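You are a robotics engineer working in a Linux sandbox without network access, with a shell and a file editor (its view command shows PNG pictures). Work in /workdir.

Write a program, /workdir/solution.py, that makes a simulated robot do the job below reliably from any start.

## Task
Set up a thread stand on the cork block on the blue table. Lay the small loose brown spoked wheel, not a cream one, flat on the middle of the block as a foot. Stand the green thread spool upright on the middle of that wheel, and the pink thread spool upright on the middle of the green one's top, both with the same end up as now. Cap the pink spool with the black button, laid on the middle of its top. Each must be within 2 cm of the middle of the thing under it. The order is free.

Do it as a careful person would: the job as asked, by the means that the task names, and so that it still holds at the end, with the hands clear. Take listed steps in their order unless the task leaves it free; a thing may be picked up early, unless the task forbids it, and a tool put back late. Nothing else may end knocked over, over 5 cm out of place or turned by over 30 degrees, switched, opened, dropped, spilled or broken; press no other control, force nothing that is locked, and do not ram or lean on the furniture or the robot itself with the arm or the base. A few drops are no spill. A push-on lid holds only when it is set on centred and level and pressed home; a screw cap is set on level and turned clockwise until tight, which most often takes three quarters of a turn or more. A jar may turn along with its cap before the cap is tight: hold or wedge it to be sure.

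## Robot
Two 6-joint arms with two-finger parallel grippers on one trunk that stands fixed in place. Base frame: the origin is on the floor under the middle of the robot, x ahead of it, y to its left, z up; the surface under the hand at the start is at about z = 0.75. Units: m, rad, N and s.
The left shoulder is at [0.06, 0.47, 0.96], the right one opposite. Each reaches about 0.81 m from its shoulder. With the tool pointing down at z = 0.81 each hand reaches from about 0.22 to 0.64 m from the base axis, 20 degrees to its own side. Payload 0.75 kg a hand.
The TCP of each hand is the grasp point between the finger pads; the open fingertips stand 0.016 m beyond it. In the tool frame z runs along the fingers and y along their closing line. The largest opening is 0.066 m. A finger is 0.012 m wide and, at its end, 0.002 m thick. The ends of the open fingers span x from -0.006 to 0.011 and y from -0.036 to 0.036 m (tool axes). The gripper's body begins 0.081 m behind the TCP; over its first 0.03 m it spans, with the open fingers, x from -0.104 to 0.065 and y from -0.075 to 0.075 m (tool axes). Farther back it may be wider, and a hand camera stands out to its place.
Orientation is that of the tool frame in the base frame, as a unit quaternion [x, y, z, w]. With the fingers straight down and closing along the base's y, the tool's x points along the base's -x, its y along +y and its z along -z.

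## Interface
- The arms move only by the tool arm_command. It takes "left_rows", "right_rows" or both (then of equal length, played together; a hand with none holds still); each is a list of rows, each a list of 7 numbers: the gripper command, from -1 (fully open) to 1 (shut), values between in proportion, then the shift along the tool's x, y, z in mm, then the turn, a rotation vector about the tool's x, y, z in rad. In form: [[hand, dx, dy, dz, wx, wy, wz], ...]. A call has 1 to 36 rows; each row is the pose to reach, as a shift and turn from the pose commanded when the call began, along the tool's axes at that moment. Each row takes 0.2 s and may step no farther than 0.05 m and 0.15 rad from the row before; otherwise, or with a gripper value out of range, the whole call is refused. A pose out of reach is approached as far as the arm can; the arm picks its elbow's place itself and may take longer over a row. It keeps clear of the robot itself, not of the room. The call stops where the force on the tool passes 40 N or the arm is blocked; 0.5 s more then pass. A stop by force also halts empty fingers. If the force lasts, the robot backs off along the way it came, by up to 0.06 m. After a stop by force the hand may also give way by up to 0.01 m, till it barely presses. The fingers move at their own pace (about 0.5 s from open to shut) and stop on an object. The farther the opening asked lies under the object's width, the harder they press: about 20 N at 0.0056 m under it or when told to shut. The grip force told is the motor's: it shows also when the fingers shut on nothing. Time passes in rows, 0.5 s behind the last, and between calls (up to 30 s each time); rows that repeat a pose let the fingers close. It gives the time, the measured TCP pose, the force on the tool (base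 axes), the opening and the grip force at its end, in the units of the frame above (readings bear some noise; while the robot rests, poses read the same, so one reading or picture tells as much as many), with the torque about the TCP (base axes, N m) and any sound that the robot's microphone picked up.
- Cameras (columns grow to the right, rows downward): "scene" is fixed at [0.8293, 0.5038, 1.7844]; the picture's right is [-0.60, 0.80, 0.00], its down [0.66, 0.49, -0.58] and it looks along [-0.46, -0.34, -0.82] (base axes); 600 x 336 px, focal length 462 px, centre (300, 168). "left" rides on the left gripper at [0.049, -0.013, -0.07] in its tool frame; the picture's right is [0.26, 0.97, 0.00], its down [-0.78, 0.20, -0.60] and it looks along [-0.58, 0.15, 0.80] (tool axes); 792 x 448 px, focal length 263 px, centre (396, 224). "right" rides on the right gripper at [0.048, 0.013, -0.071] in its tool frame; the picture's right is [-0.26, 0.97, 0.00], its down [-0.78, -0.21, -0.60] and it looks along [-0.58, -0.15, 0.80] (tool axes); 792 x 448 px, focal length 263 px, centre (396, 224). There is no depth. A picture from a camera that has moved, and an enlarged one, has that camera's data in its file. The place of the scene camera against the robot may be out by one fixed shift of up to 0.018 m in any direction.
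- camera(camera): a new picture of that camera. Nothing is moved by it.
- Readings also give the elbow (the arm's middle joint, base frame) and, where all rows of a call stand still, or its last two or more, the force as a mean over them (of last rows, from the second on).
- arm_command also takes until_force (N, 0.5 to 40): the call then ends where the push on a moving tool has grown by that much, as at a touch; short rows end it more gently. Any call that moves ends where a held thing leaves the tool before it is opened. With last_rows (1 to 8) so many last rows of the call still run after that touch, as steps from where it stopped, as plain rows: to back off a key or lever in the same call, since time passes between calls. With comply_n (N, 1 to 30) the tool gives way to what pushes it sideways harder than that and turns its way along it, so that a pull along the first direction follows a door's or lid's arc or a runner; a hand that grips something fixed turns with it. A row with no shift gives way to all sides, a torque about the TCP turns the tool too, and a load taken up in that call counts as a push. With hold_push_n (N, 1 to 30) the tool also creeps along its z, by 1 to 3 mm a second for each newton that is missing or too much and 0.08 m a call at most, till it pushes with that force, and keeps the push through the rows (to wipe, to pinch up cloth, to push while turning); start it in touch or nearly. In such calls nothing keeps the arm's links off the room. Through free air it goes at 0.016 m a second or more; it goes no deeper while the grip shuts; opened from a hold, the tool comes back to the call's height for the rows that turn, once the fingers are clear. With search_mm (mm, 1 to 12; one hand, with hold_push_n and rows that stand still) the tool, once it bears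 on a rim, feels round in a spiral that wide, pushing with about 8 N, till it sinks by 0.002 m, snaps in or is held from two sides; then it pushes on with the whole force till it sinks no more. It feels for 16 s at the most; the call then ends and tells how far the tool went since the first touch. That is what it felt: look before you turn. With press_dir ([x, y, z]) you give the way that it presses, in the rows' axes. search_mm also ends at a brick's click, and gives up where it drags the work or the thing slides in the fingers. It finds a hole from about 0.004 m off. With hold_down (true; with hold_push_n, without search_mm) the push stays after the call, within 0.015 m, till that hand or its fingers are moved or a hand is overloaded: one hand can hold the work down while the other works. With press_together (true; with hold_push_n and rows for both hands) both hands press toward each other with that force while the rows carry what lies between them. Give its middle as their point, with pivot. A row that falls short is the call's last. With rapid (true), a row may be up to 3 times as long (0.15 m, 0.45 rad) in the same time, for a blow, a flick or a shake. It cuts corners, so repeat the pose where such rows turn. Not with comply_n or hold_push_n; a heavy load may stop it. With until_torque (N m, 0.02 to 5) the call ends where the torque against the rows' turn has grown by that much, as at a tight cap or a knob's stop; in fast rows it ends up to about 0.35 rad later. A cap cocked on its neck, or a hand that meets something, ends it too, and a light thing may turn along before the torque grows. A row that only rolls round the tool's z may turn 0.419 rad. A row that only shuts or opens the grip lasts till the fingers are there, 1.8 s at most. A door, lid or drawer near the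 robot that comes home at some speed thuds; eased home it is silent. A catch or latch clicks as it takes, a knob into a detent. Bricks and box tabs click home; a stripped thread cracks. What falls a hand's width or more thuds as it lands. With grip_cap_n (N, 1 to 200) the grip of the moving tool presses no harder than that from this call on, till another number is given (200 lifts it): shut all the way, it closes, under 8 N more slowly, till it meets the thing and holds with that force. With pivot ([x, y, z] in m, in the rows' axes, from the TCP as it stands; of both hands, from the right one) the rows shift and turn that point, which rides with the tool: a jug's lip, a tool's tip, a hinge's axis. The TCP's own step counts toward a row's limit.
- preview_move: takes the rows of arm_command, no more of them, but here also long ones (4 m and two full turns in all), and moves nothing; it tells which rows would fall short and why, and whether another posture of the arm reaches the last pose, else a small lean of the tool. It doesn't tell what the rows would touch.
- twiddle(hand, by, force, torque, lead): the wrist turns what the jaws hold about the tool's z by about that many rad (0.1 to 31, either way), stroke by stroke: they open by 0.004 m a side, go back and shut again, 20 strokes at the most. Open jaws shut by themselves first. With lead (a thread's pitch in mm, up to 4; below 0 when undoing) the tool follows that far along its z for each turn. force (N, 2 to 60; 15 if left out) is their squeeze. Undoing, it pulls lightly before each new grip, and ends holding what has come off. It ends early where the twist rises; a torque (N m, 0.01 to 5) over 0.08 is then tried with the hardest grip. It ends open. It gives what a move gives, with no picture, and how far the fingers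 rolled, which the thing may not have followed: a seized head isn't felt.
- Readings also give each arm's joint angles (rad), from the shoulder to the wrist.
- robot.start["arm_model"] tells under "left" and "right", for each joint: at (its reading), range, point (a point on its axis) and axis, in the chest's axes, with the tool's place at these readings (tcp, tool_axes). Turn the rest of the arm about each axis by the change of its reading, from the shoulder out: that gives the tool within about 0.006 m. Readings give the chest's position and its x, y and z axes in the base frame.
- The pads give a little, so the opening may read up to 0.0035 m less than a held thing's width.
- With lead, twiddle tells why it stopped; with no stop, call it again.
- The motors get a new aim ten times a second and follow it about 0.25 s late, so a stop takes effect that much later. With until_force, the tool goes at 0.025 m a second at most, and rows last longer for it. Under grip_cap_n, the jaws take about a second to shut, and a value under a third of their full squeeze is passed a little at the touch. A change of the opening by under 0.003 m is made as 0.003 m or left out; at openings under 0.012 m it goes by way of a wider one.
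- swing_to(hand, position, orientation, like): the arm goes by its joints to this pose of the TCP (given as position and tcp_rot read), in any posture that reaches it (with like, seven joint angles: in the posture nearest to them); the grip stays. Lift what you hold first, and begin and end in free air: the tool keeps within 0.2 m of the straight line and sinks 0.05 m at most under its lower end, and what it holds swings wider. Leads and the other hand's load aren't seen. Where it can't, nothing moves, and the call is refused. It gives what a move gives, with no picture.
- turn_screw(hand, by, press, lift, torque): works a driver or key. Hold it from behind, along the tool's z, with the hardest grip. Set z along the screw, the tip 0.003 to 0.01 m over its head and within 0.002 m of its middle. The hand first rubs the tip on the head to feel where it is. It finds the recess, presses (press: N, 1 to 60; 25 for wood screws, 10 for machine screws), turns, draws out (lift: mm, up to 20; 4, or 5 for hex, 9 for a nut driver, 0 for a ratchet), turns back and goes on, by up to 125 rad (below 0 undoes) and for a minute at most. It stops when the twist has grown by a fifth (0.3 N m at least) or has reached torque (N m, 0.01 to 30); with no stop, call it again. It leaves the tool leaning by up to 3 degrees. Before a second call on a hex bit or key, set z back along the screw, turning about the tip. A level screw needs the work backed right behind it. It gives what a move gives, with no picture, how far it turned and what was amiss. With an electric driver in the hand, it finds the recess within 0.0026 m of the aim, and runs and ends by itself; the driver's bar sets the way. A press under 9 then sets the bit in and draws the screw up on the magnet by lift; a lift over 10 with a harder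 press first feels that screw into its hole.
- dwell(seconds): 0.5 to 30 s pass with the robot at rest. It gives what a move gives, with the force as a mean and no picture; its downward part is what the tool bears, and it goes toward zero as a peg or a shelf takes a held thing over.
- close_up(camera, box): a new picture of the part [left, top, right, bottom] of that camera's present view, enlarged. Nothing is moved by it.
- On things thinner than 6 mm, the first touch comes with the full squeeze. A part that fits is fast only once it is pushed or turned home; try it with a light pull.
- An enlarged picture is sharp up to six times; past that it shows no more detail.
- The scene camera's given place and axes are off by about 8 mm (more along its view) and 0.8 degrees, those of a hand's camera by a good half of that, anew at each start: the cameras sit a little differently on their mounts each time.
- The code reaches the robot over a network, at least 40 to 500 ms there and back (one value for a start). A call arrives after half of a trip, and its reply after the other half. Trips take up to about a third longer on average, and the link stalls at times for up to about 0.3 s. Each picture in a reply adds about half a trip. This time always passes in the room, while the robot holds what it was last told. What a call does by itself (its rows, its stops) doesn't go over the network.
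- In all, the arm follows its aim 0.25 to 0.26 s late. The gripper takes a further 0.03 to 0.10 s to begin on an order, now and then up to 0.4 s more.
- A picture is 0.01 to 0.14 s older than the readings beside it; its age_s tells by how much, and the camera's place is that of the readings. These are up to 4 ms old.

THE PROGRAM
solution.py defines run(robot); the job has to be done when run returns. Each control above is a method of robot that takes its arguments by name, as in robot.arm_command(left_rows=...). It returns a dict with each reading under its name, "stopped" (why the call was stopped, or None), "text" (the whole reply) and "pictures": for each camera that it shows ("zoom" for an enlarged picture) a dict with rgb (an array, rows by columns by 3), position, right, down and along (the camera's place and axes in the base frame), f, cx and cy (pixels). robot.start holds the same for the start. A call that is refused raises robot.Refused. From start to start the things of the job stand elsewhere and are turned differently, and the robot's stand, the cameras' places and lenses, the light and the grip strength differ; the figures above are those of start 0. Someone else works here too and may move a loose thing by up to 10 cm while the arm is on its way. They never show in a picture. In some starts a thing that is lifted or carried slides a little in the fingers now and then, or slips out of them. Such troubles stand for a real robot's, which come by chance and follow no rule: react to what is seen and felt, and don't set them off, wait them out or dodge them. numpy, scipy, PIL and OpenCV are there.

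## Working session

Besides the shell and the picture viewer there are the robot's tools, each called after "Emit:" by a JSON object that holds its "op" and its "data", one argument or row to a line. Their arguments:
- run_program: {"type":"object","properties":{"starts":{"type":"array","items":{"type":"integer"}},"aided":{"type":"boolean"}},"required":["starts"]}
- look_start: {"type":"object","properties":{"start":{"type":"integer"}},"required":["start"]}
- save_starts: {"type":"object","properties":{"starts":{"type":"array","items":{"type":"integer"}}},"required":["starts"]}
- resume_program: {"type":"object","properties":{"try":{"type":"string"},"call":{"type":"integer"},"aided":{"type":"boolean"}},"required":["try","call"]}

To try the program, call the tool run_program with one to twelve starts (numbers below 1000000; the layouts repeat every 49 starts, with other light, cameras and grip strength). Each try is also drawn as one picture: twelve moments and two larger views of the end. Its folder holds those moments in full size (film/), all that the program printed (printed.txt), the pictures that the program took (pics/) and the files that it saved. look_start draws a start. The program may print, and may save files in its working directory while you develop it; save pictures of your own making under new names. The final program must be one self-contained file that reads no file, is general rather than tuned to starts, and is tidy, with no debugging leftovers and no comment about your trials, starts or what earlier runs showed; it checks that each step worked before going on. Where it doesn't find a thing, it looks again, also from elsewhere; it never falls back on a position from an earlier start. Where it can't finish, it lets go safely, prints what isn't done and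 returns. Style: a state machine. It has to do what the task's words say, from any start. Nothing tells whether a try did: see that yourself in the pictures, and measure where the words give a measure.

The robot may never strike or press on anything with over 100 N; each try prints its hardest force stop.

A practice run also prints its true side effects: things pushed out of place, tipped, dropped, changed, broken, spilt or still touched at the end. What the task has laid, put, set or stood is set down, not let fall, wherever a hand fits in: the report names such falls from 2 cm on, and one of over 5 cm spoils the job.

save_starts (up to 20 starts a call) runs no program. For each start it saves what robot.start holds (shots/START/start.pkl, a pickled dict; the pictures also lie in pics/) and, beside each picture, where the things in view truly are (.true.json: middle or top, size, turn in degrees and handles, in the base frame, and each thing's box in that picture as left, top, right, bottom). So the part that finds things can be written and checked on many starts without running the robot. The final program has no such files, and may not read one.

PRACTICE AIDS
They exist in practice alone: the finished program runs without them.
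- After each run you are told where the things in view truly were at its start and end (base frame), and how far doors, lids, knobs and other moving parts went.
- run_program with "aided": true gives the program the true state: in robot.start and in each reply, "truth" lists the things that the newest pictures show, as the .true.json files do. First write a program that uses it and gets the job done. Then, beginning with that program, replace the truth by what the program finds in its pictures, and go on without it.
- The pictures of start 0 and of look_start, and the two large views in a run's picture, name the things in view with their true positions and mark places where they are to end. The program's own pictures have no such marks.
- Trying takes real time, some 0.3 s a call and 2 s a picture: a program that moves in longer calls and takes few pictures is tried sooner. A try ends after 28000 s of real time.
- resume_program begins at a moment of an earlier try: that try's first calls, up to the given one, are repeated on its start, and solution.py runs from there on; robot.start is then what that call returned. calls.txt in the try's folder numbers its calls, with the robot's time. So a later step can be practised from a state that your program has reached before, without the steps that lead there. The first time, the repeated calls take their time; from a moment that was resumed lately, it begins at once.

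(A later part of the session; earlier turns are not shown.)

```bash
cd /workdir && wc -l src/*.py && cat build.sh && cat src/a_head.py src/b_models.py
```

```text
   81 src/a_head.py
  159 src/b_models.py
  329 src/c_vision.py
  295 src/d_arm.py
  290 src/e_plan.py
  424 src/f_task.py
 1578 total
#!/bin/bash
cd /workdir
if [ "$1" = final ]; then cat src/*.py > solution.py; else cat src/*.py dev/hooks.py $1 > solution.py; fi
python -c "import solution" && wc -l solution.py
"""Build a thread stand on the cork block: wheel, green spool, pink spool, black button.

The scene camera gives a rough map. Every grip and every set-down is then steered by the
hand's own camera, which fits a solid model to the outline of the thing and relates it to
the fingertips seen in the same picture. Units are m and rad, in the base frame.
"""
from dataclasses import dataclass, field, replace
from enum import Enum, auto
from functools import cached_property
from itertools import product

import cv2
import numpy as np
from scipy.spatial.transform import Rotation

MM = 0.001
UP = np.array([0.0, 0.0, 1.0])
TABLE_Z = 0.75


# ----------------------------------------------------------------------------- geometry

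def turn(vector):
    return Rotation.from_rotvec(vector).as_matrix()


def turn_of(matrix):
    return Rotation.from_matrix(matrix).as_rotvec()


def unit(vector):
    return vector / np.maximum(np.linalg.norm(vector, axis=-1, keepdims=True), 1e-12)


def turn_onto(a, b):
    """The smallest rotation that takes the unit vector a to the unit vector b."""
    axis = np.cross(a, b)
    return turn(unit(axis) * np.arctan2(np.linalg.norm(axis), a @ b))


def azimuth(vector):
    return float(np.arctan2(vector[1], vector[0]))


def wrapped(angle):
    return (angle + np.pi) % (2 * np.pi) - np.pi


def flat_distance(a, b):
    return float(np.linalg.norm(np.asarray(a)[:2] - np.asarray(b)[:2]))


def ring(radius, z, count=48, centre=(0.0, 0.0), span=(-np.pi, np.pi)):
    angles = span[0] + (np.arange(count) + 0.5) * (span[1] - span[0]) / count
    return np.column_stack([centre[0] + radius * np.cos(angles),
                            centre[1] + radius * np.sin(angles), np.full(count, z)])


@dataclass(frozen=True, eq=False)
class Pose:
    p: np.ndarray
    R: np.ndarray = field(default_factory=lambda: np.eye(3))

    def __matmul__(self, other):
        return Pose(self.p + self.R @ other.p, self.R @ other.R)

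    def inverse(self):
        return Pose(-self.R.T @ self.p, self.R.T)

    def apply(self, points):
        return self.p + np.asarray(points) @ self.R.T

    def shifted(self, shift):
        return Pose(self.p + shift, self.R)

    def levelled(self):
        return Pose(self.p, turn_onto(self.R[:, 2], UP) @ self.R)

    @property
    def tilt(self):
        return float(np.arccos(np.clip(self.R[2, 2], -1, 1)))


# ----------------------------------------------------------------------------- the things

@dataclass(frozen=True, eq=False)
class Part:
    """A convex piece of a thing, or a hole in it, whose outline is a border of its colour."""
    points: np.ndarray
    colour: str
    hole: bool = False


@dataclass(frozen=True, eq=False)
class Kind:
    """A solid model, with its origin in the middle of its underside.

    Its footprint is a rectangle of these half sides, widened by the radius. parts run from
    the top down. patches are (colour, wanted, points), with x toward the camera for round
    things; they say which colours to expect on and around the thing.
    """
    name: str
    radius: float
    height: float
    parts: tuple = ()
    patches: tuple = ()
    half: tuple = (0.0, 0.0)

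    @property
    def thin(self):
        return self.height < 10 * MM

    @property
    def size(self):
        return self.radius + float(np.hypot(*self.half))

    @cached_property
    def hull(self):
        return np.vstack([part.points for part in self.parts])

    def middle(self, pose):
        return pose.apply(self.height / 2 * UP)

    def top(self, pose):
        return pose.apply(self.height * UP)

    def distance(self, pose, points):
        """How far points are from the thing, taken as a column that reaches down to the floor."""
        local = (points - pose.p) @ pose.R
        aside = np.linalg.norm(np.maximum(np.abs(local[..., :2]) - self.half, 0), axis=-1)
        return np.maximum(aside - self.radius, local[..., 2] - self.height)


def surround(radius, height, count=16):
    """Points just outside the outline of a cylinder that is seen from +x and above."""
    points = ring(radius, 0.0, count)
    points[:, 2] = height * np.clip(0.5 - 1.5 * points[:, 0] / radius, 0, 1)
    return points


SPOKE_PITCH = 9.7 * MM


def make_wheel():
    radius, height = 15.4 * MM, 3 * MM
    holes = [ring(3.95 * MM, height, 24)]
    holes += [ring(2.73 * MM, height, 24, centre) for centre in ring(SPOKE_PITCH, 0, 6)[:, :2]]
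    parts = [Part(ring(radius, height, 96), "brown")] + [Part(h, "brown", True) for h in holes]
    face = np.vstack([ring(13.8 * MM, height, 16), ring(5.5 * MM, height, 8)])
    patches = [("brown", True, face),
               ("hollow", True, ring(1.5 * MM, height, 4)),
               ("hollow", True, np.vstack([ring(SPOKE_PITCH, height, 25), ring(MM, height, 15)])),
               ("hollow", False, face)]
    return Kind("brown wheel", radius, height, tuple(parts), tuple(patches))


def make_spool(name, thread, flange):
    radius, height, core, neck = 14.03 * MM, 43.2 * MM, 12.62 * MM, 7.8 * MM
    foot = np.vstack([ring(radius - 1.1 * MM, 0, 96), ring(radius, 1.1 * MM, 96),
                      ring(radius, 4.05 * MM, 96)])
    parts = [Part(foot * [1, 1, -1] + height * UP, flange),
             Part(ring(3.4 * MM, height, 24), flange, True),
             Part(np.vstack([ring(core, neck, 96), ring(core, height - neck, 96)]), thread),
             Part(foot, flange)]
    front = np.vstack([ring(core, z * MM, 7, span=(-1.2, 1.2)) for z in (10, 16, 22)])
    patches = [(flange, True, np.vstack([ring(r * MM, height, 10) for r in (7, 12)])),
               (thread, True, front),
               (thread, False, surround(19 * MM, height)),
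               ("hollow", True, np.vstack([ring(MM, height, 4)]))]
    return Kind(name, radius, height, tuple(parts), tuple(patches))


def make_button():
    radius, height, bead = 10.7 * MM, 4 * MM, 1.7 * MM
    rim = np.vstack([ring(radius - bead + bead * np.cos(a), height / 2 + bead * np.sin(a), 64)
                     for a in np.linspace(-1.4, 1.4, 9)])
    patches = [("black", True, ring(9 * MM, 0.8 * height, 16)),
               ("grey", True, ring(5 * MM, 0.6 * height, 8)),
               ("black", False, surround(14.5 * MM, height))]
    return Kind("black button", radius, height, (Part(rim, "black"),), tuple(patches))


def make_block():
    half, height, bead = np.array([52.0, 28.0]) * MM, 30 * MM, 3 * MM
    ball = np.vstack([ring(bead * np.cos(a), bead * np.sin(a), 12)
                      for a in np.linspace(-1.5, 1.5, 7)])
    corners = [[i * half[0], j * half[1], z]
               for i in (-1, 1) for j in (-1, 1) for z in (bead, height - bead)]
    top = np.array([[x, y, height] for x in np.linspace(-49, 49, 7) * MM
                    for y in np.linspace(-25, 25, 4) * MM])
    x, y = half + 10 * MM
    border = [[u, s * y] for u in np.linspace(-x, x, 6) for s in (-1, 1)]
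    border += [[s * x, v] for v in np.linspace(-y, y, 5)[1:-1] for s in (-1, 1)]
    around = np.array([[u, v, z] for u, v in border for z in (0, height)])
    patches = [("tan", True, top), ("speckled", True, top), ("tan", False, around)]
    parts = (Part(np.vstack([corner + ball for corner in corners]), "tan"),)
    return Kind("cork block", bead, height, parts, tuple(patches), tuple(half))


BLOCK = make_block()
WHEEL = make_wheel()
GREEN = make_spool("green spool", "green", "tan")
PINK = make_spool("pink spool", "pink", "white")
BUTTON = make_button()
STAND = (BLOCK, WHEEL, GREEN, PINK, BUTTON)

DECK = Kind("robot's deck", 0.0, 0.083, half=(0.275, 0.6))
DECK_POSE = Pose(np.array([-0.1, 0.0, TABLE_Z]))

TIP_Z = 16 * MM
TIP_X = 3.8 * MM
TIP_HALF_WIDTH = 5 * MM
FULL_OPENING = 66 * MM


def finger_section(side, opening, rise):
    """Corners of a finger, rise behind its end, in the tool frame.

    In order: outer and inner corner on the camera's side, inner and outer one on the far side.
    """
    inner = opening / 2 + 0.093 * rise
    outer = opening / 2 + 1.55 * MM + 0.46 * rise
    near = TIP_X + TIP_HALF_WIDTH + 0.19 * rise
    far = TIP_X - TIP_HALF_WIDTH - 0.35 * rise
    corners = [(near, outer), (near, inner), (far, inner), (far, outer)]
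    return np.array([[x, side * y, TIP_Z - rise] for x, y in corners])


def lattice(*spans):
    """Points 12 mm or less apart in a box, given by its (low, high) in mm along each axis."""
    axes = [np.linspace(low, high, int((high - low) / 12) + 2) * MM for low, high in spans]
    return np.stack(np.meshgrid(*axes), axis=-1).reshape(-1, 3)


def hand_points(opening):
    """Points that fill the fingers, the gripper's body and its camera, in the tool frame."""
    fingers = [finger_section(side, opening, rise * MM)
               for side in (-1, 1) for rise in range(0, 91, 6)]
    return np.vstack([*fingers, lattice((-104, 65), (-75, 75), (-104, -81)),
                      lattice((30, 80), (-36, 36), (-81, -58))])
```

```bash
cd /workdir && cat src/c_vision.py
```

```text
# ----------------------------------------------------------------------------- vision

def above(value, limit, softness):
    return 0.5 + 0.5 * np.tanh((value - limit) / (2 * softness))


def likeness(rgb, colour):
    """How well each pixel matches a named colour, from 0 to 1."""
    r, g, b = np.moveaxis(np.asarray(rgb, np.float32) + 8, -1, 0)
    red, blue, light = np.log(r / g), np.log(b / g), (r + g + b) / 3
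    if colour == "blue":
        return above(blue - red, 0.5, 0.08) * above(blue, 0.1, 0.04) * above(-red, 0.2, 0.05)
    if colour == "green":
        return above(-red, 0.3, 0.06) * above(-blue, -0.03, 0.04)
    if colour == "pink":
        return above(red, 0.18, 0.04) * above(-red, -0.9, 0.06) * above(blue, 0.0, 0.04)
    if colour == "tan":
        warm = above(red - blue, 0.2, 0.05) * above(-red, -0.7, 0.06) * above(-blue, 0.02, 0.03)
        return np.maximum(warm, above(r, 250, 3) * above(g, 235, 5))
    if colour == "brown":
        return (above(red - blue, 0.4, 0.05) * above(red, 0.15, 0.03) * above(-red, -0.8, 0.06)
                * above(-blue, 0.0, 0.06))
    grey = (above(-np.abs(red + 0.05), -0.25, 0.04) * above(-np.abs(blue - 0.08), -0.27, 0.04))
    if colour == "white":
        return grey * above(light, 70, 8) * above(-red, -0.15, 0.03)
    if colour == "black":
        return grey * above(-light, -115, 10)
    return grey


class View:
    """A picture and the pose of its camera. blind marks pixels that the hand covers."""

    def __init__(self, picture, pose):
        self.rgb = np.asarray(picture["rgb"])
        self.f = picture["f"]
        self.centre = np.array([picture["cx"], picture["cy"]])
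        self.size = np.array(self.rgb.shape[1::-1])
        self.pose = pose
        self.blind = np.zeros(self.rgb.shape[:2], np.uint8)
        self.maps = {}

    @cached_property
    def smooth(self):
        return cv2.GaussianBlur(self.rgb.astype(np.float32), (0, 0), 0.7)

    def project(self, points):
        local = (np.asarray(points) - self.pose.p) @ self.pose.R
        return local[..., :2] / np.maximum(local[..., 2:], 1e-3) * self.f + self.centre

    def scale(self, point):
        """Pixels per metre at a point."""
        return self.f / max((point - self.pose.p) @ self.pose.R[:, 2], 0.02)

    def slide(self, kind, pose, height):
        """A seen thing's pose, levelled and moved along the line of sight to a known height."""
        sight = kind.top(pose) - self.pose.p
        top = self.pose.p + sight * (height + kind.height - self.pose.p[2]) / sight[2]
        return Pose(top - kind.height * UP, pose.levelled().R)

    def cover(self, points, margin=0.0):
        hull = cv2.convexHull(np.clip(self.project(points), -9000, 9000).astype(np.int32))
        cv2.fillConvexPoly(self.blind, hull, 1)
        cv2.polylines(self.blind, [hull], True, 1, max(1, int(2 * margin)))

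    def cover_fingers(self, tool, opening):
        for side in (-1, 1):
            shape = [finger_section(side, opening, rise) for rise in (0, 25 * MM, 60 * MM)]
            self.cover(tool.apply(np.vstack(shape)), 0.6 * MM * self.scale(tool.p))
            bulge = [finger_section(side, opening + grow, rise) * [1.4, 1, 1]
                     for grow in (0, 22 * MM) for rise in (34 * MM, 62 * MM)]
            self.cover(tool.apply(np.vstack(bulge)))

    def lookup(self, image, pixels):
        """Values of an image at pixels, and whether these are in sight."""
        index = np.clip(pixels, 0, self.size - 1).astype(int)
        inside = np.all((pixels >= 0) & (pixels < self.size), axis=-1)
        at = index[..., 1], index[..., 0]
        return image[at], inside & (self.blind[at] == 0)

    def sees(self, pixels):
        return self.lookup(self.blind, pixels)[1]

    def colour_map(self, colour, scale):
        """Likeness of every pixel; scale (pixels per metre) sets the size of specks and holes."""
        if colour not in self.maps:
            light = np.log(self.smooth[..., 0] + 8)
            if colour == "speckled":
                grain = max(0.6, 0.4 * MM * scale)
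                detail = (cv2.GaussianBlur(light, (0, 0), grain)
                          - cv2.GaussianBlur(light, (0, 0), 3 * grain))
                rough = cv2.GaussianBlur(np.minimum(np.abs(detail), 0.04), (0, 0), 4 * grain)
                self.maps[colour] = above(rough, 0.009, 0.002)
            elif colour == "hollow":
                plug = np.ones((2 * int(6 * MM * scale) + 1,) * 2, np.uint8)
                depth = cv2.morphologyEx(light, cv2.MORPH_BLACKHAT, plug)
                self.maps[colour] = above(depth, 0.35, 0.08)
            else:
                self.maps[colour] = likeness(self.smooth, colour)
        return self.maps[colour]


def camera_pose(picture):
    axes = np.column_stack([picture["right"], picture["down"], picture["along"]])
    return Pose(np.array(picture["position"], float), Rotation.from_matrix(axes).as_matrix())


def match(view, kind, places, yaws):
    """How well the colours agree with the thing standing at each of these places."""
    cos, sin = np.cos(yaws)[:, None], np.sin(yaws)[:, None]
    scale = view.scale(places.mean(axis=0))
    score = np.ones(len(places))
    for colour, wanted, points in kind.patches:
        x, y, z = points.T
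        offsets = np.stack([cos * x - sin * y, sin * x + cos * y, z + 0 * cos], axis=-1)
        values, seen = view.lookup(view.colour_map(colour, scale),
                                   view.project(places[:, None] + offsets))
        values = values if wanted else 1 - values
        share = np.where(seen, values, 0.4 if wanted else 0.7).mean(axis=1)
        score *= share if wanted else 0.25 + 0.75 * share
        score *= (not wanted) | (seen.mean(axis=1) > 0.25)
    return score


def search(view, kind, middle, reach, count=3):
    """The likeliest (score, pose) pairs of a thing on the level of middle, within reach of it."""
    step = (7 if kind is BLOCK else 2) * MM
    axes = [np.arange(-r, r + step / 2, step) for r in np.broadcast_to(reach, 2)]
    places = middle + np.stack(np.meshgrid(*axes, [0.0]), axis=-1).reshape(-1, 3)
    colour = kind.patches[0][0]
    near_colour = cv2.dilate(view.colour_map(colour, 1.0), np.ones((3, 3)))
    probes = view.project(places[:, None] + kind.patches[0][2][::3])
    values, seen = view.lookup(near_colour, probes)
    places = places[(values * seen).mean(axis=1) > 0.25]
    if not len(places):
        return []
    if kind is BLOCK:
        turns = np.arange(0, np.pi, np.pi / 18)
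        yaws, places = np.tile(turns, len(places)), np.repeat(places, len(turns), axis=0)
    else:
        yaws = np.arctan2(*(view.pose.p - places)[:, 1::-1].T)
    scores = np.concatenate([match(view, kind, places[i:i + 4000], yaws[i:i + 4000])
                             for i in range(0, len(places), 4000)])
    found = []
    while len(found) < count and scores.max() > 0.12:
        best = scores.argmax()
        found.append((float(scores[best]), Pose(places[best], turn(yaws[best] * UP))))
        scores[np.linalg.norm(places - places[best], axis=1) < 0.7 * kind.size] = 0
    return found


def outline(view, kind, pose, spacing):
    """Visible outline of a thing: its own-frame points, normals in the picture, part numbers."""
    points, normals, owners = [], [], []
    hidden = np.zeros_like(view.blind)
    for number, part in enumerate(kind.parts):
        pixels = np.clip(view.project(pose.apply(part.points)), -9000, 9000)
        order = cv2.convexHull(pixels.astype(np.float32), returnPoints=False)[:, 0]
        order = np.append(order, order[0])
        sides = np.diff(pixels[order], axis=0)
        along = np.append(0, np.cumsum(np.linalg.norm(sides, axis=1)))
        stops = np.arange(spacing / 2, along[-1], spacing)
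        side = np.searchsorted(along, stops) - 1
        normal = unit(sides[side] @ [[0, -1], [1, 0]])
        own = np.column_stack([np.interp(stops, along, c) for c in part.points[order].T])
        covered, seen = view.lookup(hidden, view.project(pose.apply(own)))
        keep = seen & (part.hole | (covered == 0))
        points.append(own[keep])
        normals.append(-normal[keep] if part.hole else normal[keep])
        owners.append(np.full(keep.sum(), number))
        if not part.hole:
            polygon = pixels[order].astype(np.int32)
            cv2.fillConvexPoly(hidden, polygon, 1)
            cv2.polylines(hidden, [polygon], True, 1, max(3, int(spacing)))
    return np.vstack(points), np.vstack(normals), np.concatenate(owners)


def profiles(view, pixels, normals, reach):
    """Colours along the normals, at every half pixel."""
    steps = np.arange(-np.ceil(reach), np.ceil(reach) + 0.25, 0.5)
    at = (pixels[:, None] + steps[:, None] * normals[:, None] - 0.5).astype(np.float32)
    return steps, cv2.remap(view.smooth, at[..., 0], at[..., 1], cv2.INTER_LINEAR,
                            borderMode=cv2.BORDER_REPLICATE)


def peaks(steps, strength, weight):
    """Where each profile's weighted strength peaks, refined between samples, and the index."""
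    rows = np.arange(len(strength))
    summit = np.zeros(strength.shape, bool)
    summit[:, 1:-1] = ((strength[:, 1:-1] >= strength[:, :-2])
                       & (strength[:, 1:-1] >= strength[:, 2:]))
    best = np.clip((strength * weight * summit).argmax(axis=1), 1, strength.shape[1] - 2)
    a, b, c = (strength[rows, best + k] for k in (-1, 0, 1))
    offset = np.clip(0.5 * (a - c) / np.minimum(a - 2 * b + c, -1e-6), -1, 1)
    return steps[best] + 0.5 * offset, (rows, best)


def colour_borders(view, pixels, normals, colours, reach, depth):
    """Offsets along the normals at which each colour ends, and how clearly it does.

    The wheel is hardly browner than cork and the button mirrors the table, so their
    borders are taken where red falls and where blue rises.
    """
    steps, rgb = profiles(view, pixels, normals, reach + depth)
    k = int(2 * depth)
    change = rgb[:, k + 2:2 - k] - rgb[:, k - 2:-k - 2]
    if colours[0] == "brown":
        strength, fitting = -change[..., 0], likeness(rgb[:, :-2 * k], "brown")
    elif colours[0] == "black":
        blue = rgb[..., 2] + 8
        strength, fitting = change[..., 2], above(blue[:, 2 * k:] / blue[:, :-2 * k], 1.2, 0.1)
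    else:
        like = np.zeros(rgb.shape[:2], np.float32)
        for colour in set(colours):
            like[colours == colour] = likeness(rgb[colours == colour], colour)
        strength = np.linalg.norm(change, axis=-1)
        fitting = like[:, :-2 * k] * (1 - 0.8 * like[:, 2 * k:])
    steps = steps[k:-k]
    offsets, at = peaks(steps, strength, (0.03 + fitting) * np.exp(-0.5 * (steps / reach) ** 2))
    return offsets, np.clip(strength[at] / 20, 0, 1) * fitting[at]


def align(view, pose, prior, slack, points, normals, targets, weights, tolerance):
    """Move a pose so that its points meet the edges; slack is how far it may leave the prior."""
    for _ in range(5):
        arms = points @ pose.R.T
        local = (pose.p + arms - view.pose.p) @ view.pose.R
        errors = np.sum((view.project(pose.p + arms) - targets) * normals, axis=1)
        inward = -np.sum(normals * local[:, :2], axis=1) / local[:, 2]
        pull = np.column_stack([normals, inward]) * (view.f / local[:, 2:]) @ view.pose.R.T
        jacobian = np.hstack([pull, np.cross(arms, pull)])
        trust = weights / (1 + (errors / tolerance) ** 2) ** 2 / (3 * tolerance) ** 2
        drift = np.append(pose.p - prior.p, turn_of(pose.R @ prior.R.T))
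        information = jacobian.T @ (trust[:, None] * jacobian) + np.diag(1 / slack ** 2)
        step = np.linalg.solve(information, -jacobian.T @ (trust * errors) - drift / slack ** 2)
        pose = Pose(pose.p + step[:3], turn(step[3:]) @ pose.R)
    return pose, np.abs(errors) < 1.5 * tolerance, np.linalg.inv(information)


def spoke_angle(view, pose):
    """The turn about its axis that brings the wheel model's holes onto the seen ones."""
    points = ring(SPOKE_PITCH, WHEEL.height, 72)
    red, seen = view.lookup(view.smooth[..., 0], view.project(pose.apply(points)))
    face = view.lookup(view.smooth[..., 0], view.project(pose.apply(WHEEL.patches[0][2])))[0]
    odd = np.abs(red - np.median(face))
    wave = np.sum((odd - odd.mean()) * seen * np.exp(6j * np.arctan2(points[:, 1], points[:, 0])))
    return np.angle(-wave) / 6


@dataclass(frozen=True, eq=False)
class Fit:
    pose: Pose
    quality: float
    doubt: np.ndarray


def fit(view, kind, guess, height_slack=15 * MM, tilt_slack=0.06, reach=4 * MM):
    """Fit a thing's outline to the picture. quality is the share of it that was found."""
    slack = np.array([0.05, 0.05, height_slack, tilt_slack, tilt_slack, 0.3])
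    scale = view.scale(kind.top(guess))
    colours = np.array([part.colour for part in kind.parts])
    finest = max(1.5, (0.7 if kind is BLOCK else 0.3) * MM * scale)
    pose = guess
    for stage, window in enumerate(np.geomspace(max(reach * scale, finest), finest, 7)):
        if kind is WHEEL and stage < 4:
            spin = turn(spoke_angle(view, pose) * pose.R[:, 2])
            pose, guess = Pose(pose.p, spin @ pose.R), Pose(guess.p, spin @ guess.R)
        points, normals, owners = outline(view, kind, pose, max(1.5, 0.04 * kind.size * scale))
        if len(points) < 20:
            return Fit(pose, 0.0, np.diag(slack ** 2))
        pixels = view.project(pose.apply(points))
        offsets, clear = colour_borders(view, pixels, normals, colours[owners], window + 0.5,
                                        max(2.0, 0.9 * MM * scale))
        if kind is WHEEL and stage == 0:
            clear[owners > 1] = 0
        targets = pixels + offsets[:, None] * normals
        pose, close, doubt = align(view, pose, guess, slack, points, normals, targets, clear,
                                    0.45 * window)
    return Fit(pose, float(np.mean(close & (clear > 0.15))), doubt)


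def locate(view, kind, near, reach, ruled_out=(), **slack):
    """The best fit of a thing that rests at about the height of near, within reach, or None."""
    best, merit = None, 0.2
    for score, guess in search(view, kind, near, reach):
        if score > merit and all(flat_distance(guess.p, place) > 30 * MM for place in ruled_out):
            seen = fit(view, kind, guess, reach=(8 if kind is BLOCK else 4) * MM, **slack)
            believable = abs(seen.pose.p[2] - near[2]) < 30 * MM and seen.pose.tilt < 0.3
            if believable and seen.quality > 0.55 and score * seen.quality > merit:
                best, merit = seen, score * seen.quality
    return best


def fit_fingertips(view, opening):
    """The tool's pose in the frame of the view, from the outline of the two fingertips."""
    points, normals = [], []
    for side in (-1, 1):
        end = finger_section(side, opening, 0)
        chain = [finger_section(side, opening, 18 * MM)[0], *end[:3],
                 finger_section(side, opening, 22 * MM)[2]]
        for a, b, count in zip(chain, chain[1:], (16, 2, 12, 16)):
            points.append(a + np.linspace(0.15, 0.85, count)[:, None] * (b - a))
            direction = unit(view.project(b) - view.project(a))
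            normals.append(np.tile(side * direction @ [[0, 1], [-1, 0]], (count, 1)))
    points, normals = np.vstack(points), np.vstack(normals)
    scale = view.scale(TIP_Z * UP)
    light = cv2.GaussianBlur(view.smooth[..., 2], (0, 0), 0.5 * MM * scale)
    across, along = np.arange(-13, 13.1, 0.6) * MM, np.arange(-12, 12.1, 2) * MM
    best, pose = -1.0, None
    for depth in along:
        shifts = np.stack(np.meshgrid(across, across, [depth]), -1).reshape(-1, 3) @ view.pose.R.T
        pixels, gap = view.project(points + shifts[:, None]), 0.7 * MM * scale * normals
        contrast = view.lookup(light, pixels + gap)[0] - view.lookup(light, pixels - gap)[0]
        scores = np.tanh(contrast / 40).mean(axis=1)
        if scores.max() > best:
            best, pose = scores.max(), Pose(shifts[scores.argmax()])
    slack = np.array([0.03, 0.03, 0.03, 0.006, 0.006, 0.006])
    for window in np.array([1.5, 1.0, 0.6, 0.4, 0.3]) * MM * scale:
        pixels = view.project(pose.apply(points))
        steps, rgb = profiles(view, pixels, normals, window + 2)
        strength = rgb[:, 4:, 2] - rgb[:, :-4, 2]
        offsets, at = peaks(steps[2:-2], strength, 1.0)
        clear = np.clip(strength[at] / 20, 0, 1) * view.sees(pixels)
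        pose, close, doubt = align(view, pose, Pose(np.zeros(3)), slack, points, normals,
                                    pixels + offsets[:, None] * normals, clear, 0.3 * window)
    return Fit(pose, float(np.mean(close & (clear > 0.3))), doubt)
```

```bash
cd /workdir && cat src/d_arm.py
```

```text
# ----------------------------------------------------------------------------- the arms

class Trouble(Exception):
    """A step did not work out; the state machine recovers and tries again."""


JOINTS = [0, 1, 3, 4, 5, 6]
FAST, STEADY, SLOW = 22 * MM, 9 * MM, 4 * MM
LONGEST_STRETCH = 0.595


def facing(heading, lean=0.0):
    """Tool axes: closing line level, fingers leaning from straight down toward the heading."""
    return turn(heading * UP) @ turn([0, -lean, 0]) @ np.diag([-1.0, 1.0, -1.0])


def between(a, b, share, swing=0.0):
    """A pose part of the way from a to b. swing is the turn about the vertical on the whole way."""
    rest = turn_of(a.R.T @ turn(-swing * UP) @ b.R)
    return Pose(a.p + share * (b.p - a.p), turn(share * swing * UP) @ a.R @ turn(share * rest))


class Chain:
    """The kinematics of one arm."""

    def __init__(self, start, hand):
        model = start["arm_model"][hand]
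        chest = Pose(np.array(start["chest position"]), np.array(start["chest axes"]).T)
        self.zero = np.array(model["at"])[JOINTS]
        self.limits = np.array(model["range"])[JOINTS].T
        self.points = chest.apply(np.array(model["point"])[JOINTS])
        self.axes = unit(np.array(model["axis"])[JOINTS] @ chest.R.T)
        axes = Rotation.from_matrix(np.array(model["tool_axes"]).T).as_matrix()
        self.tool = chest @ Pose(np.array(model["tcp"]), axes)
        self.shoulder = self.points[1]
        self.wrist = self.tool.inverse().apply(self.points[4])

    def forward(self, joints):
        """The tool's pose and the Jacobian."""
        link, axes, points = Pose(np.zeros(3)), [], []
        turns = turn(self.axes * (joints - self.zero)[:, None])
        for axis, point, rotation in zip(self.axes, self.points, turns):
            axes.append(link.R @ axis)
            points.append(link.apply(point))
            link = link @ Pose(point - rotation @ point, rotation)
        tool = link @ self.tool
        return tool, np.hstack([np.cross(axes, tool.p - np.array(points)), axes]).T

    def seed(self, goal):
        """Joint angles of the usual elbow-up posture, turned to face the goal."""
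        joints = np.array([0.0, 0.6, 1.0, 0.0, 1.3, 0.0])
        bearing = self.bearing(goal.apply(self.wrist))
        joints[0] = bearing * np.sign(self.axes[0, 2])
        joints[5] = (self.heading(goal) - bearing) * np.sign(self.axes[5, 2])
        return joints

    def bearing(self, point):
        return azimuth(point - self.shoulder)

    def heading(self, tool):
        """The tool's heading, counted within half a turn of the arm's own direction."""
        bearing = self.bearing(tool.apply(self.wrist))
        return bearing + wrapped(azimuth(tool.R[:, 1]) - np.pi / 2 - bearing)

    def stretch(self, tool):
        """How far the wrist is from the shoulder with the tool at this pose."""
        return float(np.linalg.norm(tool.apply(self.wrist) - self.shoulder))

    def reaches(self, tool):
        """Whether the arm takes this pose with its wrist bent and no joint near its end."""
        if self.stretch(tool) > LONGEST_STRETCH:
            return False
        joints = self.solve(tool, self.seed(tool), 0.06)
        return joints is not None and joints[4] > 0.25 and abs(joints[3]) < 1.3

    def solve(self, goal, joints, margin=0.0):
        """The joint angles near these that reach the goal, or None."""
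        for _ in range(30):
            tool, jacobian = self.forward(joints)
            error = np.append(goal.p - tool.p, turn_of(goal.R @ tool.R.T))
            if np.abs(error).max() < 1e-5:
                room = np.minimum(joints - self.limits[0], self.limits[1] - joints)
                return joints if room.min() >= margin else None
            step = np.linalg.solve(jacobian.T @ jacobian + 1e-6 * np.eye(6), jacobian.T @ error)
            joints = joints + step * min(1.0, 0.4 / np.abs(step).max())
        return None


class Friction:
    """How far each joint's command must lead it: a sag plus or minus a dead band.

    Both are learnt on the way, and both grow at the shoulder as the hand reaches out.
    """

    def __init__(self):
        self.band = np.array([[0, 2.5], [-12, 18], [0, 6], [0, 2], [-1, 4], [0, 3]]) * 1e-3
        self.size = np.array([1.5, 4, 3.5, 3, 3.5, 3]) * 1e-3
        self.doubt = self.size[:, None, None] ** 2 * np.eye(2)

    def lead(self, sense, reach):
        lead = self.band[:, 0] + sense * self.band[:, 1]
        lead[1] += (reach - 0.46) * (0.024 * sense[1] - 0.056)
        return lead

    def forget(self, share):
        self.doubt += share * self.size[:, None, None] ** 2 * np.diag([1.0, 0.5])

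    def learn(self, sense, shortfall, noise):
        for j in np.flatnonzero(sense):
            row = np.array([1.0, sense[j]])
            gain = self.doubt[j] @ row / (row @ self.doubt[j] @ row + (noise * self.size[j]) ** 2)
            self.band[j] += gain * shortfall[j]
            self.doubt[j] -= np.outer(gain, row @ self.doubt[j])
        self.band[:, 1] = np.maximum(self.band[:, 1], 1e-3)


class Arm:
    """One arm with its hand and camera.

    The readings miss the hand's true direction by some degrees. skew is the estimate of
    that error; pose and all goals include it.
    """

    def __init__(self, robot, hand):
        self.robot, self.hand = robot, hand
        self.chain = Chain(robot.start, hand)
        self.friction = Friction()
        self.read(robot.start)
        self.command = self.reading
        self.grip = -1.0
        self.parked = False
        self.skew = np.eye(3)
        self.skew_doubt = 0.06 ** 2 * np.eye(3)
        self.mount = self.reading.inverse() @ camera_pose(robot.start["pictures"][hand])
        self.calibrated = False
        self.calibrate(robot.start["pictures"][hand])

    @property
    def pose(self):
        return Pose(self.reading.p, self.skew @ self.reading.R)

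    def read(self, reply):
        axes = Rotation.from_quat(reply[f"{self.hand}_tcp_rot"]).as_matrix()
        self.reading = Pose(np.array(reply[f"{self.hand}_position"]), axes)
        self.opening = reply[f"{self.hand}_opening"]
        joints = np.array(reply[f"{self.hand}_joint angles"])[JOINTS]
        refined = self.chain.solve(self.reading, joints)
        self.joints = joints if refined is None else refined

    def play(self, poses):
        """Command these poses one after the other, with more between them where need be."""
        dense, last = [], self.command
        for pose in poses:
            size = max(np.linalg.norm(pose.p - last.p) / 0.045,
                       np.linalg.norm(turn_of(pose.R @ last.R.T)) / 0.14)
            count = int(size) + 1
            dense += [between(last, pose, (i + 1) / count) for i in range(count)]
            last = pose
        for part in np.array_split(np.array(dense), (len(dense) + 35) // 36):
            steps = [self.command.inverse() @ pose for pose in part]
            rows = [[self.grip, *(s.p / MM).tolist(), *turn_of(s.R).tolist()] for s in steps]
            reply = self.robot.arm_command(**{f"{self.hand}_rows": rows})
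            self.read(reply)
            self.command = part[-1]
            if reply["stopped"]:
                self.command = self.reading
                self.friction.forget(4.0)
                raise Trouble(f"the {self.hand} arm was stopped: {reply['stopped']}")

    def path(self, goal, pace):
        """Joint angles along the straight way to a goal, slow at both ends, and its length."""
        start, goal = self.reading, Pose(goal.p, self.skew.T @ goal.R)
        swing = self.chain.heading(goal) - self.chain.heading(start)
        length = max(np.linalg.norm(goal.p - start.p), 0.2 * abs(swing),
                     0.2 * np.linalg.norm(turn_of(goal.R @ start.R.T)))
        for _ in range(2):
            count = int(1.4 * length / pace) + 2
            path = [self.joints]
            for share in np.sin(np.pi / 2 * np.arange(1, count + 1) / count) ** 2:
                path.append(self.chain.solve(between(start, goal, share, swing), path[-1], 0.015))
                if path[-1] is None:
                    raise Trouble(f"the {self.hand} arm cannot reach {np.round(goal.p, 3)}")
            length = max(length, 0.2 * np.ptp(path, axis=0).max())
        return np.array(path), length

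    def aim(self, joints, sense):
        """The command that brings the joints to these angles as they turn in this sense."""
        tool = self.chain.forward(joints)[0]
        reach = flat_distance(tool.apply(self.chain.wrist / 2), self.chain.shoulder)
        return self.chain.forward(joints + self.friction.lead(sense, reach))[0]

    def move(self, goal, pace=FAST, touch=False):
        """Go straight to a goal, leading each joint by its friction, and slacken there."""
        path, length = self.path(goal, pace)
        self.parked = False
        senses = np.sign(np.diff(path, axis=0)) * (np.ptp(path, axis=0) > 8e-4)
        aims = [self.aim(path[0], 0.7 * senses[0]), *map(self.aim, path[1:], senses)]
        self.play([*aims, aims[-1], aims[-1], self.aim(path[-1], 0 * senses[0])])
        self.friction.forget(0.03 + 3 * length)
        self.skew_doubt += (0.1 * length) ** 2 * np.eye(3)
        if not touch:
            self.friction.learn(senses[-1], path[-1] - self.joints, 0.4 + 6 * length)

    def feel_down(self, depth):
        """Lower the hand in small steps until it lags. True if that happened within depth."""
        start = self.pose
        for sunk in np.arange(4 * MM, depth, 4 * MM):
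            self.move(start.shifted(-sunk * UP), SLOW, touch=True)
            if self.pose.p[2] - (start.p[2] - sunk) > 5 * MM:
                return True
        return False

    def rise(self, lift, pace=FAST):
        """Lift the hand, drawing it in as much as its reach demands."""
        if lift > 3 * MM:
            inward = unit((self.chain.shoulder - self.pose.p) * [1, 1, 0])
            limit = max(LONGEST_STRETCH, self.chain.stretch(self.pose))
            goals = [self.pose.shifted(lift * (UP + share * inward))
                     for share in np.arange(0, 1.5, 0.1)]
            self.move(next((g for g in goals if self.chain.stretch(g) <= limit), goals[-1]), pace)

    def rise_to(self, height):
        """Lift the fingertips to at least this height."""
        self.rise(height - self.pose.apply(TIP_Z * UP)[2])

    def park(self):
        if not self.parked:
            self.move(Pose(np.array([0.26, self.chain.shoulder[1], 1.04]), facing(0.0)))
            self.parked = True

    def set_opening(self, opening):
        self.grip = float(np.clip(1 - 2 * opening / FULL_OPENING, -1, 1))
        self.play([self.command] * 4)

    def view(self):
        picture = self.robot.camera(camera=self.hand)["pictures"][self.hand]
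        self.calibrate(picture)
        return self.framed(picture)

    def close_up(self, point, span):
        """An enlarged view that is about span metres high around a point."""
        plain = View(self.robot.start["pictures"][self.hand], self.pose @ self.mount)
        half = plain.size / 2 * np.clip(span * plain.scale(point) / plain.size[1], 0.25, 1.0)
        middle = np.clip(plain.project(point), half, plain.size - half)
        box = np.append(middle - half, middle + half).tolist()
        return self.framed(self.robot.close_up(camera=self.hand, box=box)["pictures"]["zoom"])

    def framed(self, picture):
        view = View(picture, self.pose @ self.mount)
        view.cover_fingers(self.pose, self.opening)
        return view

    def calibrate(self, picture):
        """Correct the camera's place on the hand, once, by the open fingertips in its picture."""
        if not self.calibrated and self.opening > FULL_OPENING - 2 * MM:
            tips = fit_fingertips(View(picture, self.mount), self.opening)
            if tips.quality > 0.6:
                self.mount, self.calibrated = tips.pose.inverse() @ self.mount, True

    def straighten(self, view, seen):
        """Refine the skew by a thing that rests level. Corrects the view; returns the thing's pose."""
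        track = Track(self, seen.pose, 50 * MM)
        track.update(seen)
        view.pose = self.pose @ self.mount
        return track.pose


class Track:
    """Where a resting thing is for one arm. A Kalman filter that also refines the arm's skew."""

    def __init__(self, arm, pose, doubt):
        self.arm, self.pose, self.seen_from = arm, pose, arm.reading.p
        self.doubt = np.diag([doubt] * 3 + [0.0] * 3) ** 2
        self.doubt[3:, 3:] = arm.skew_doubt

    def update(self, seen):
        arm = self.arm
        travel = np.linalg.norm(arm.reading.p - self.seen_from)
        self.doubt += np.diag([0.025 * travel + 0.2 * MM] * 3 + [0.1 * travel] * 3) ** 2
        rows = np.zeros((5, 6))
        rows[:3, :3] = np.eye(3)
        rows[:3, 3:] = np.cross(np.eye(3), seen.pose.p - arm.reading.p)
        rows[3:, 3:5] = -np.eye(2)
        tilt = turn_of(turn_onto(UP, seen.pose.R[:, 2]))
        surprise = np.append(seen.pose.p - self.pose.p, tilt[:2])
        noise = seen.doubt[:5, :5] + np.diag([0.3 * MM] * 3 + [0.008] * 2) ** 2
        gain = self.doubt @ rows.T @ np.linalg.inv(rows @ self.doubt @ rows.T + noise)
        change = gain @ surprise
        self.doubt -= gain @ rows @ self.doubt
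        self.pose = Pose(self.pose.p + change[:3], seen.pose.levelled().R)
        self.seen_from = arm.reading.p
        arm.skew = turn(change[3:]) @ arm.skew
        arm.skew_doubt = self.doubt[3:, 3:].copy()
```

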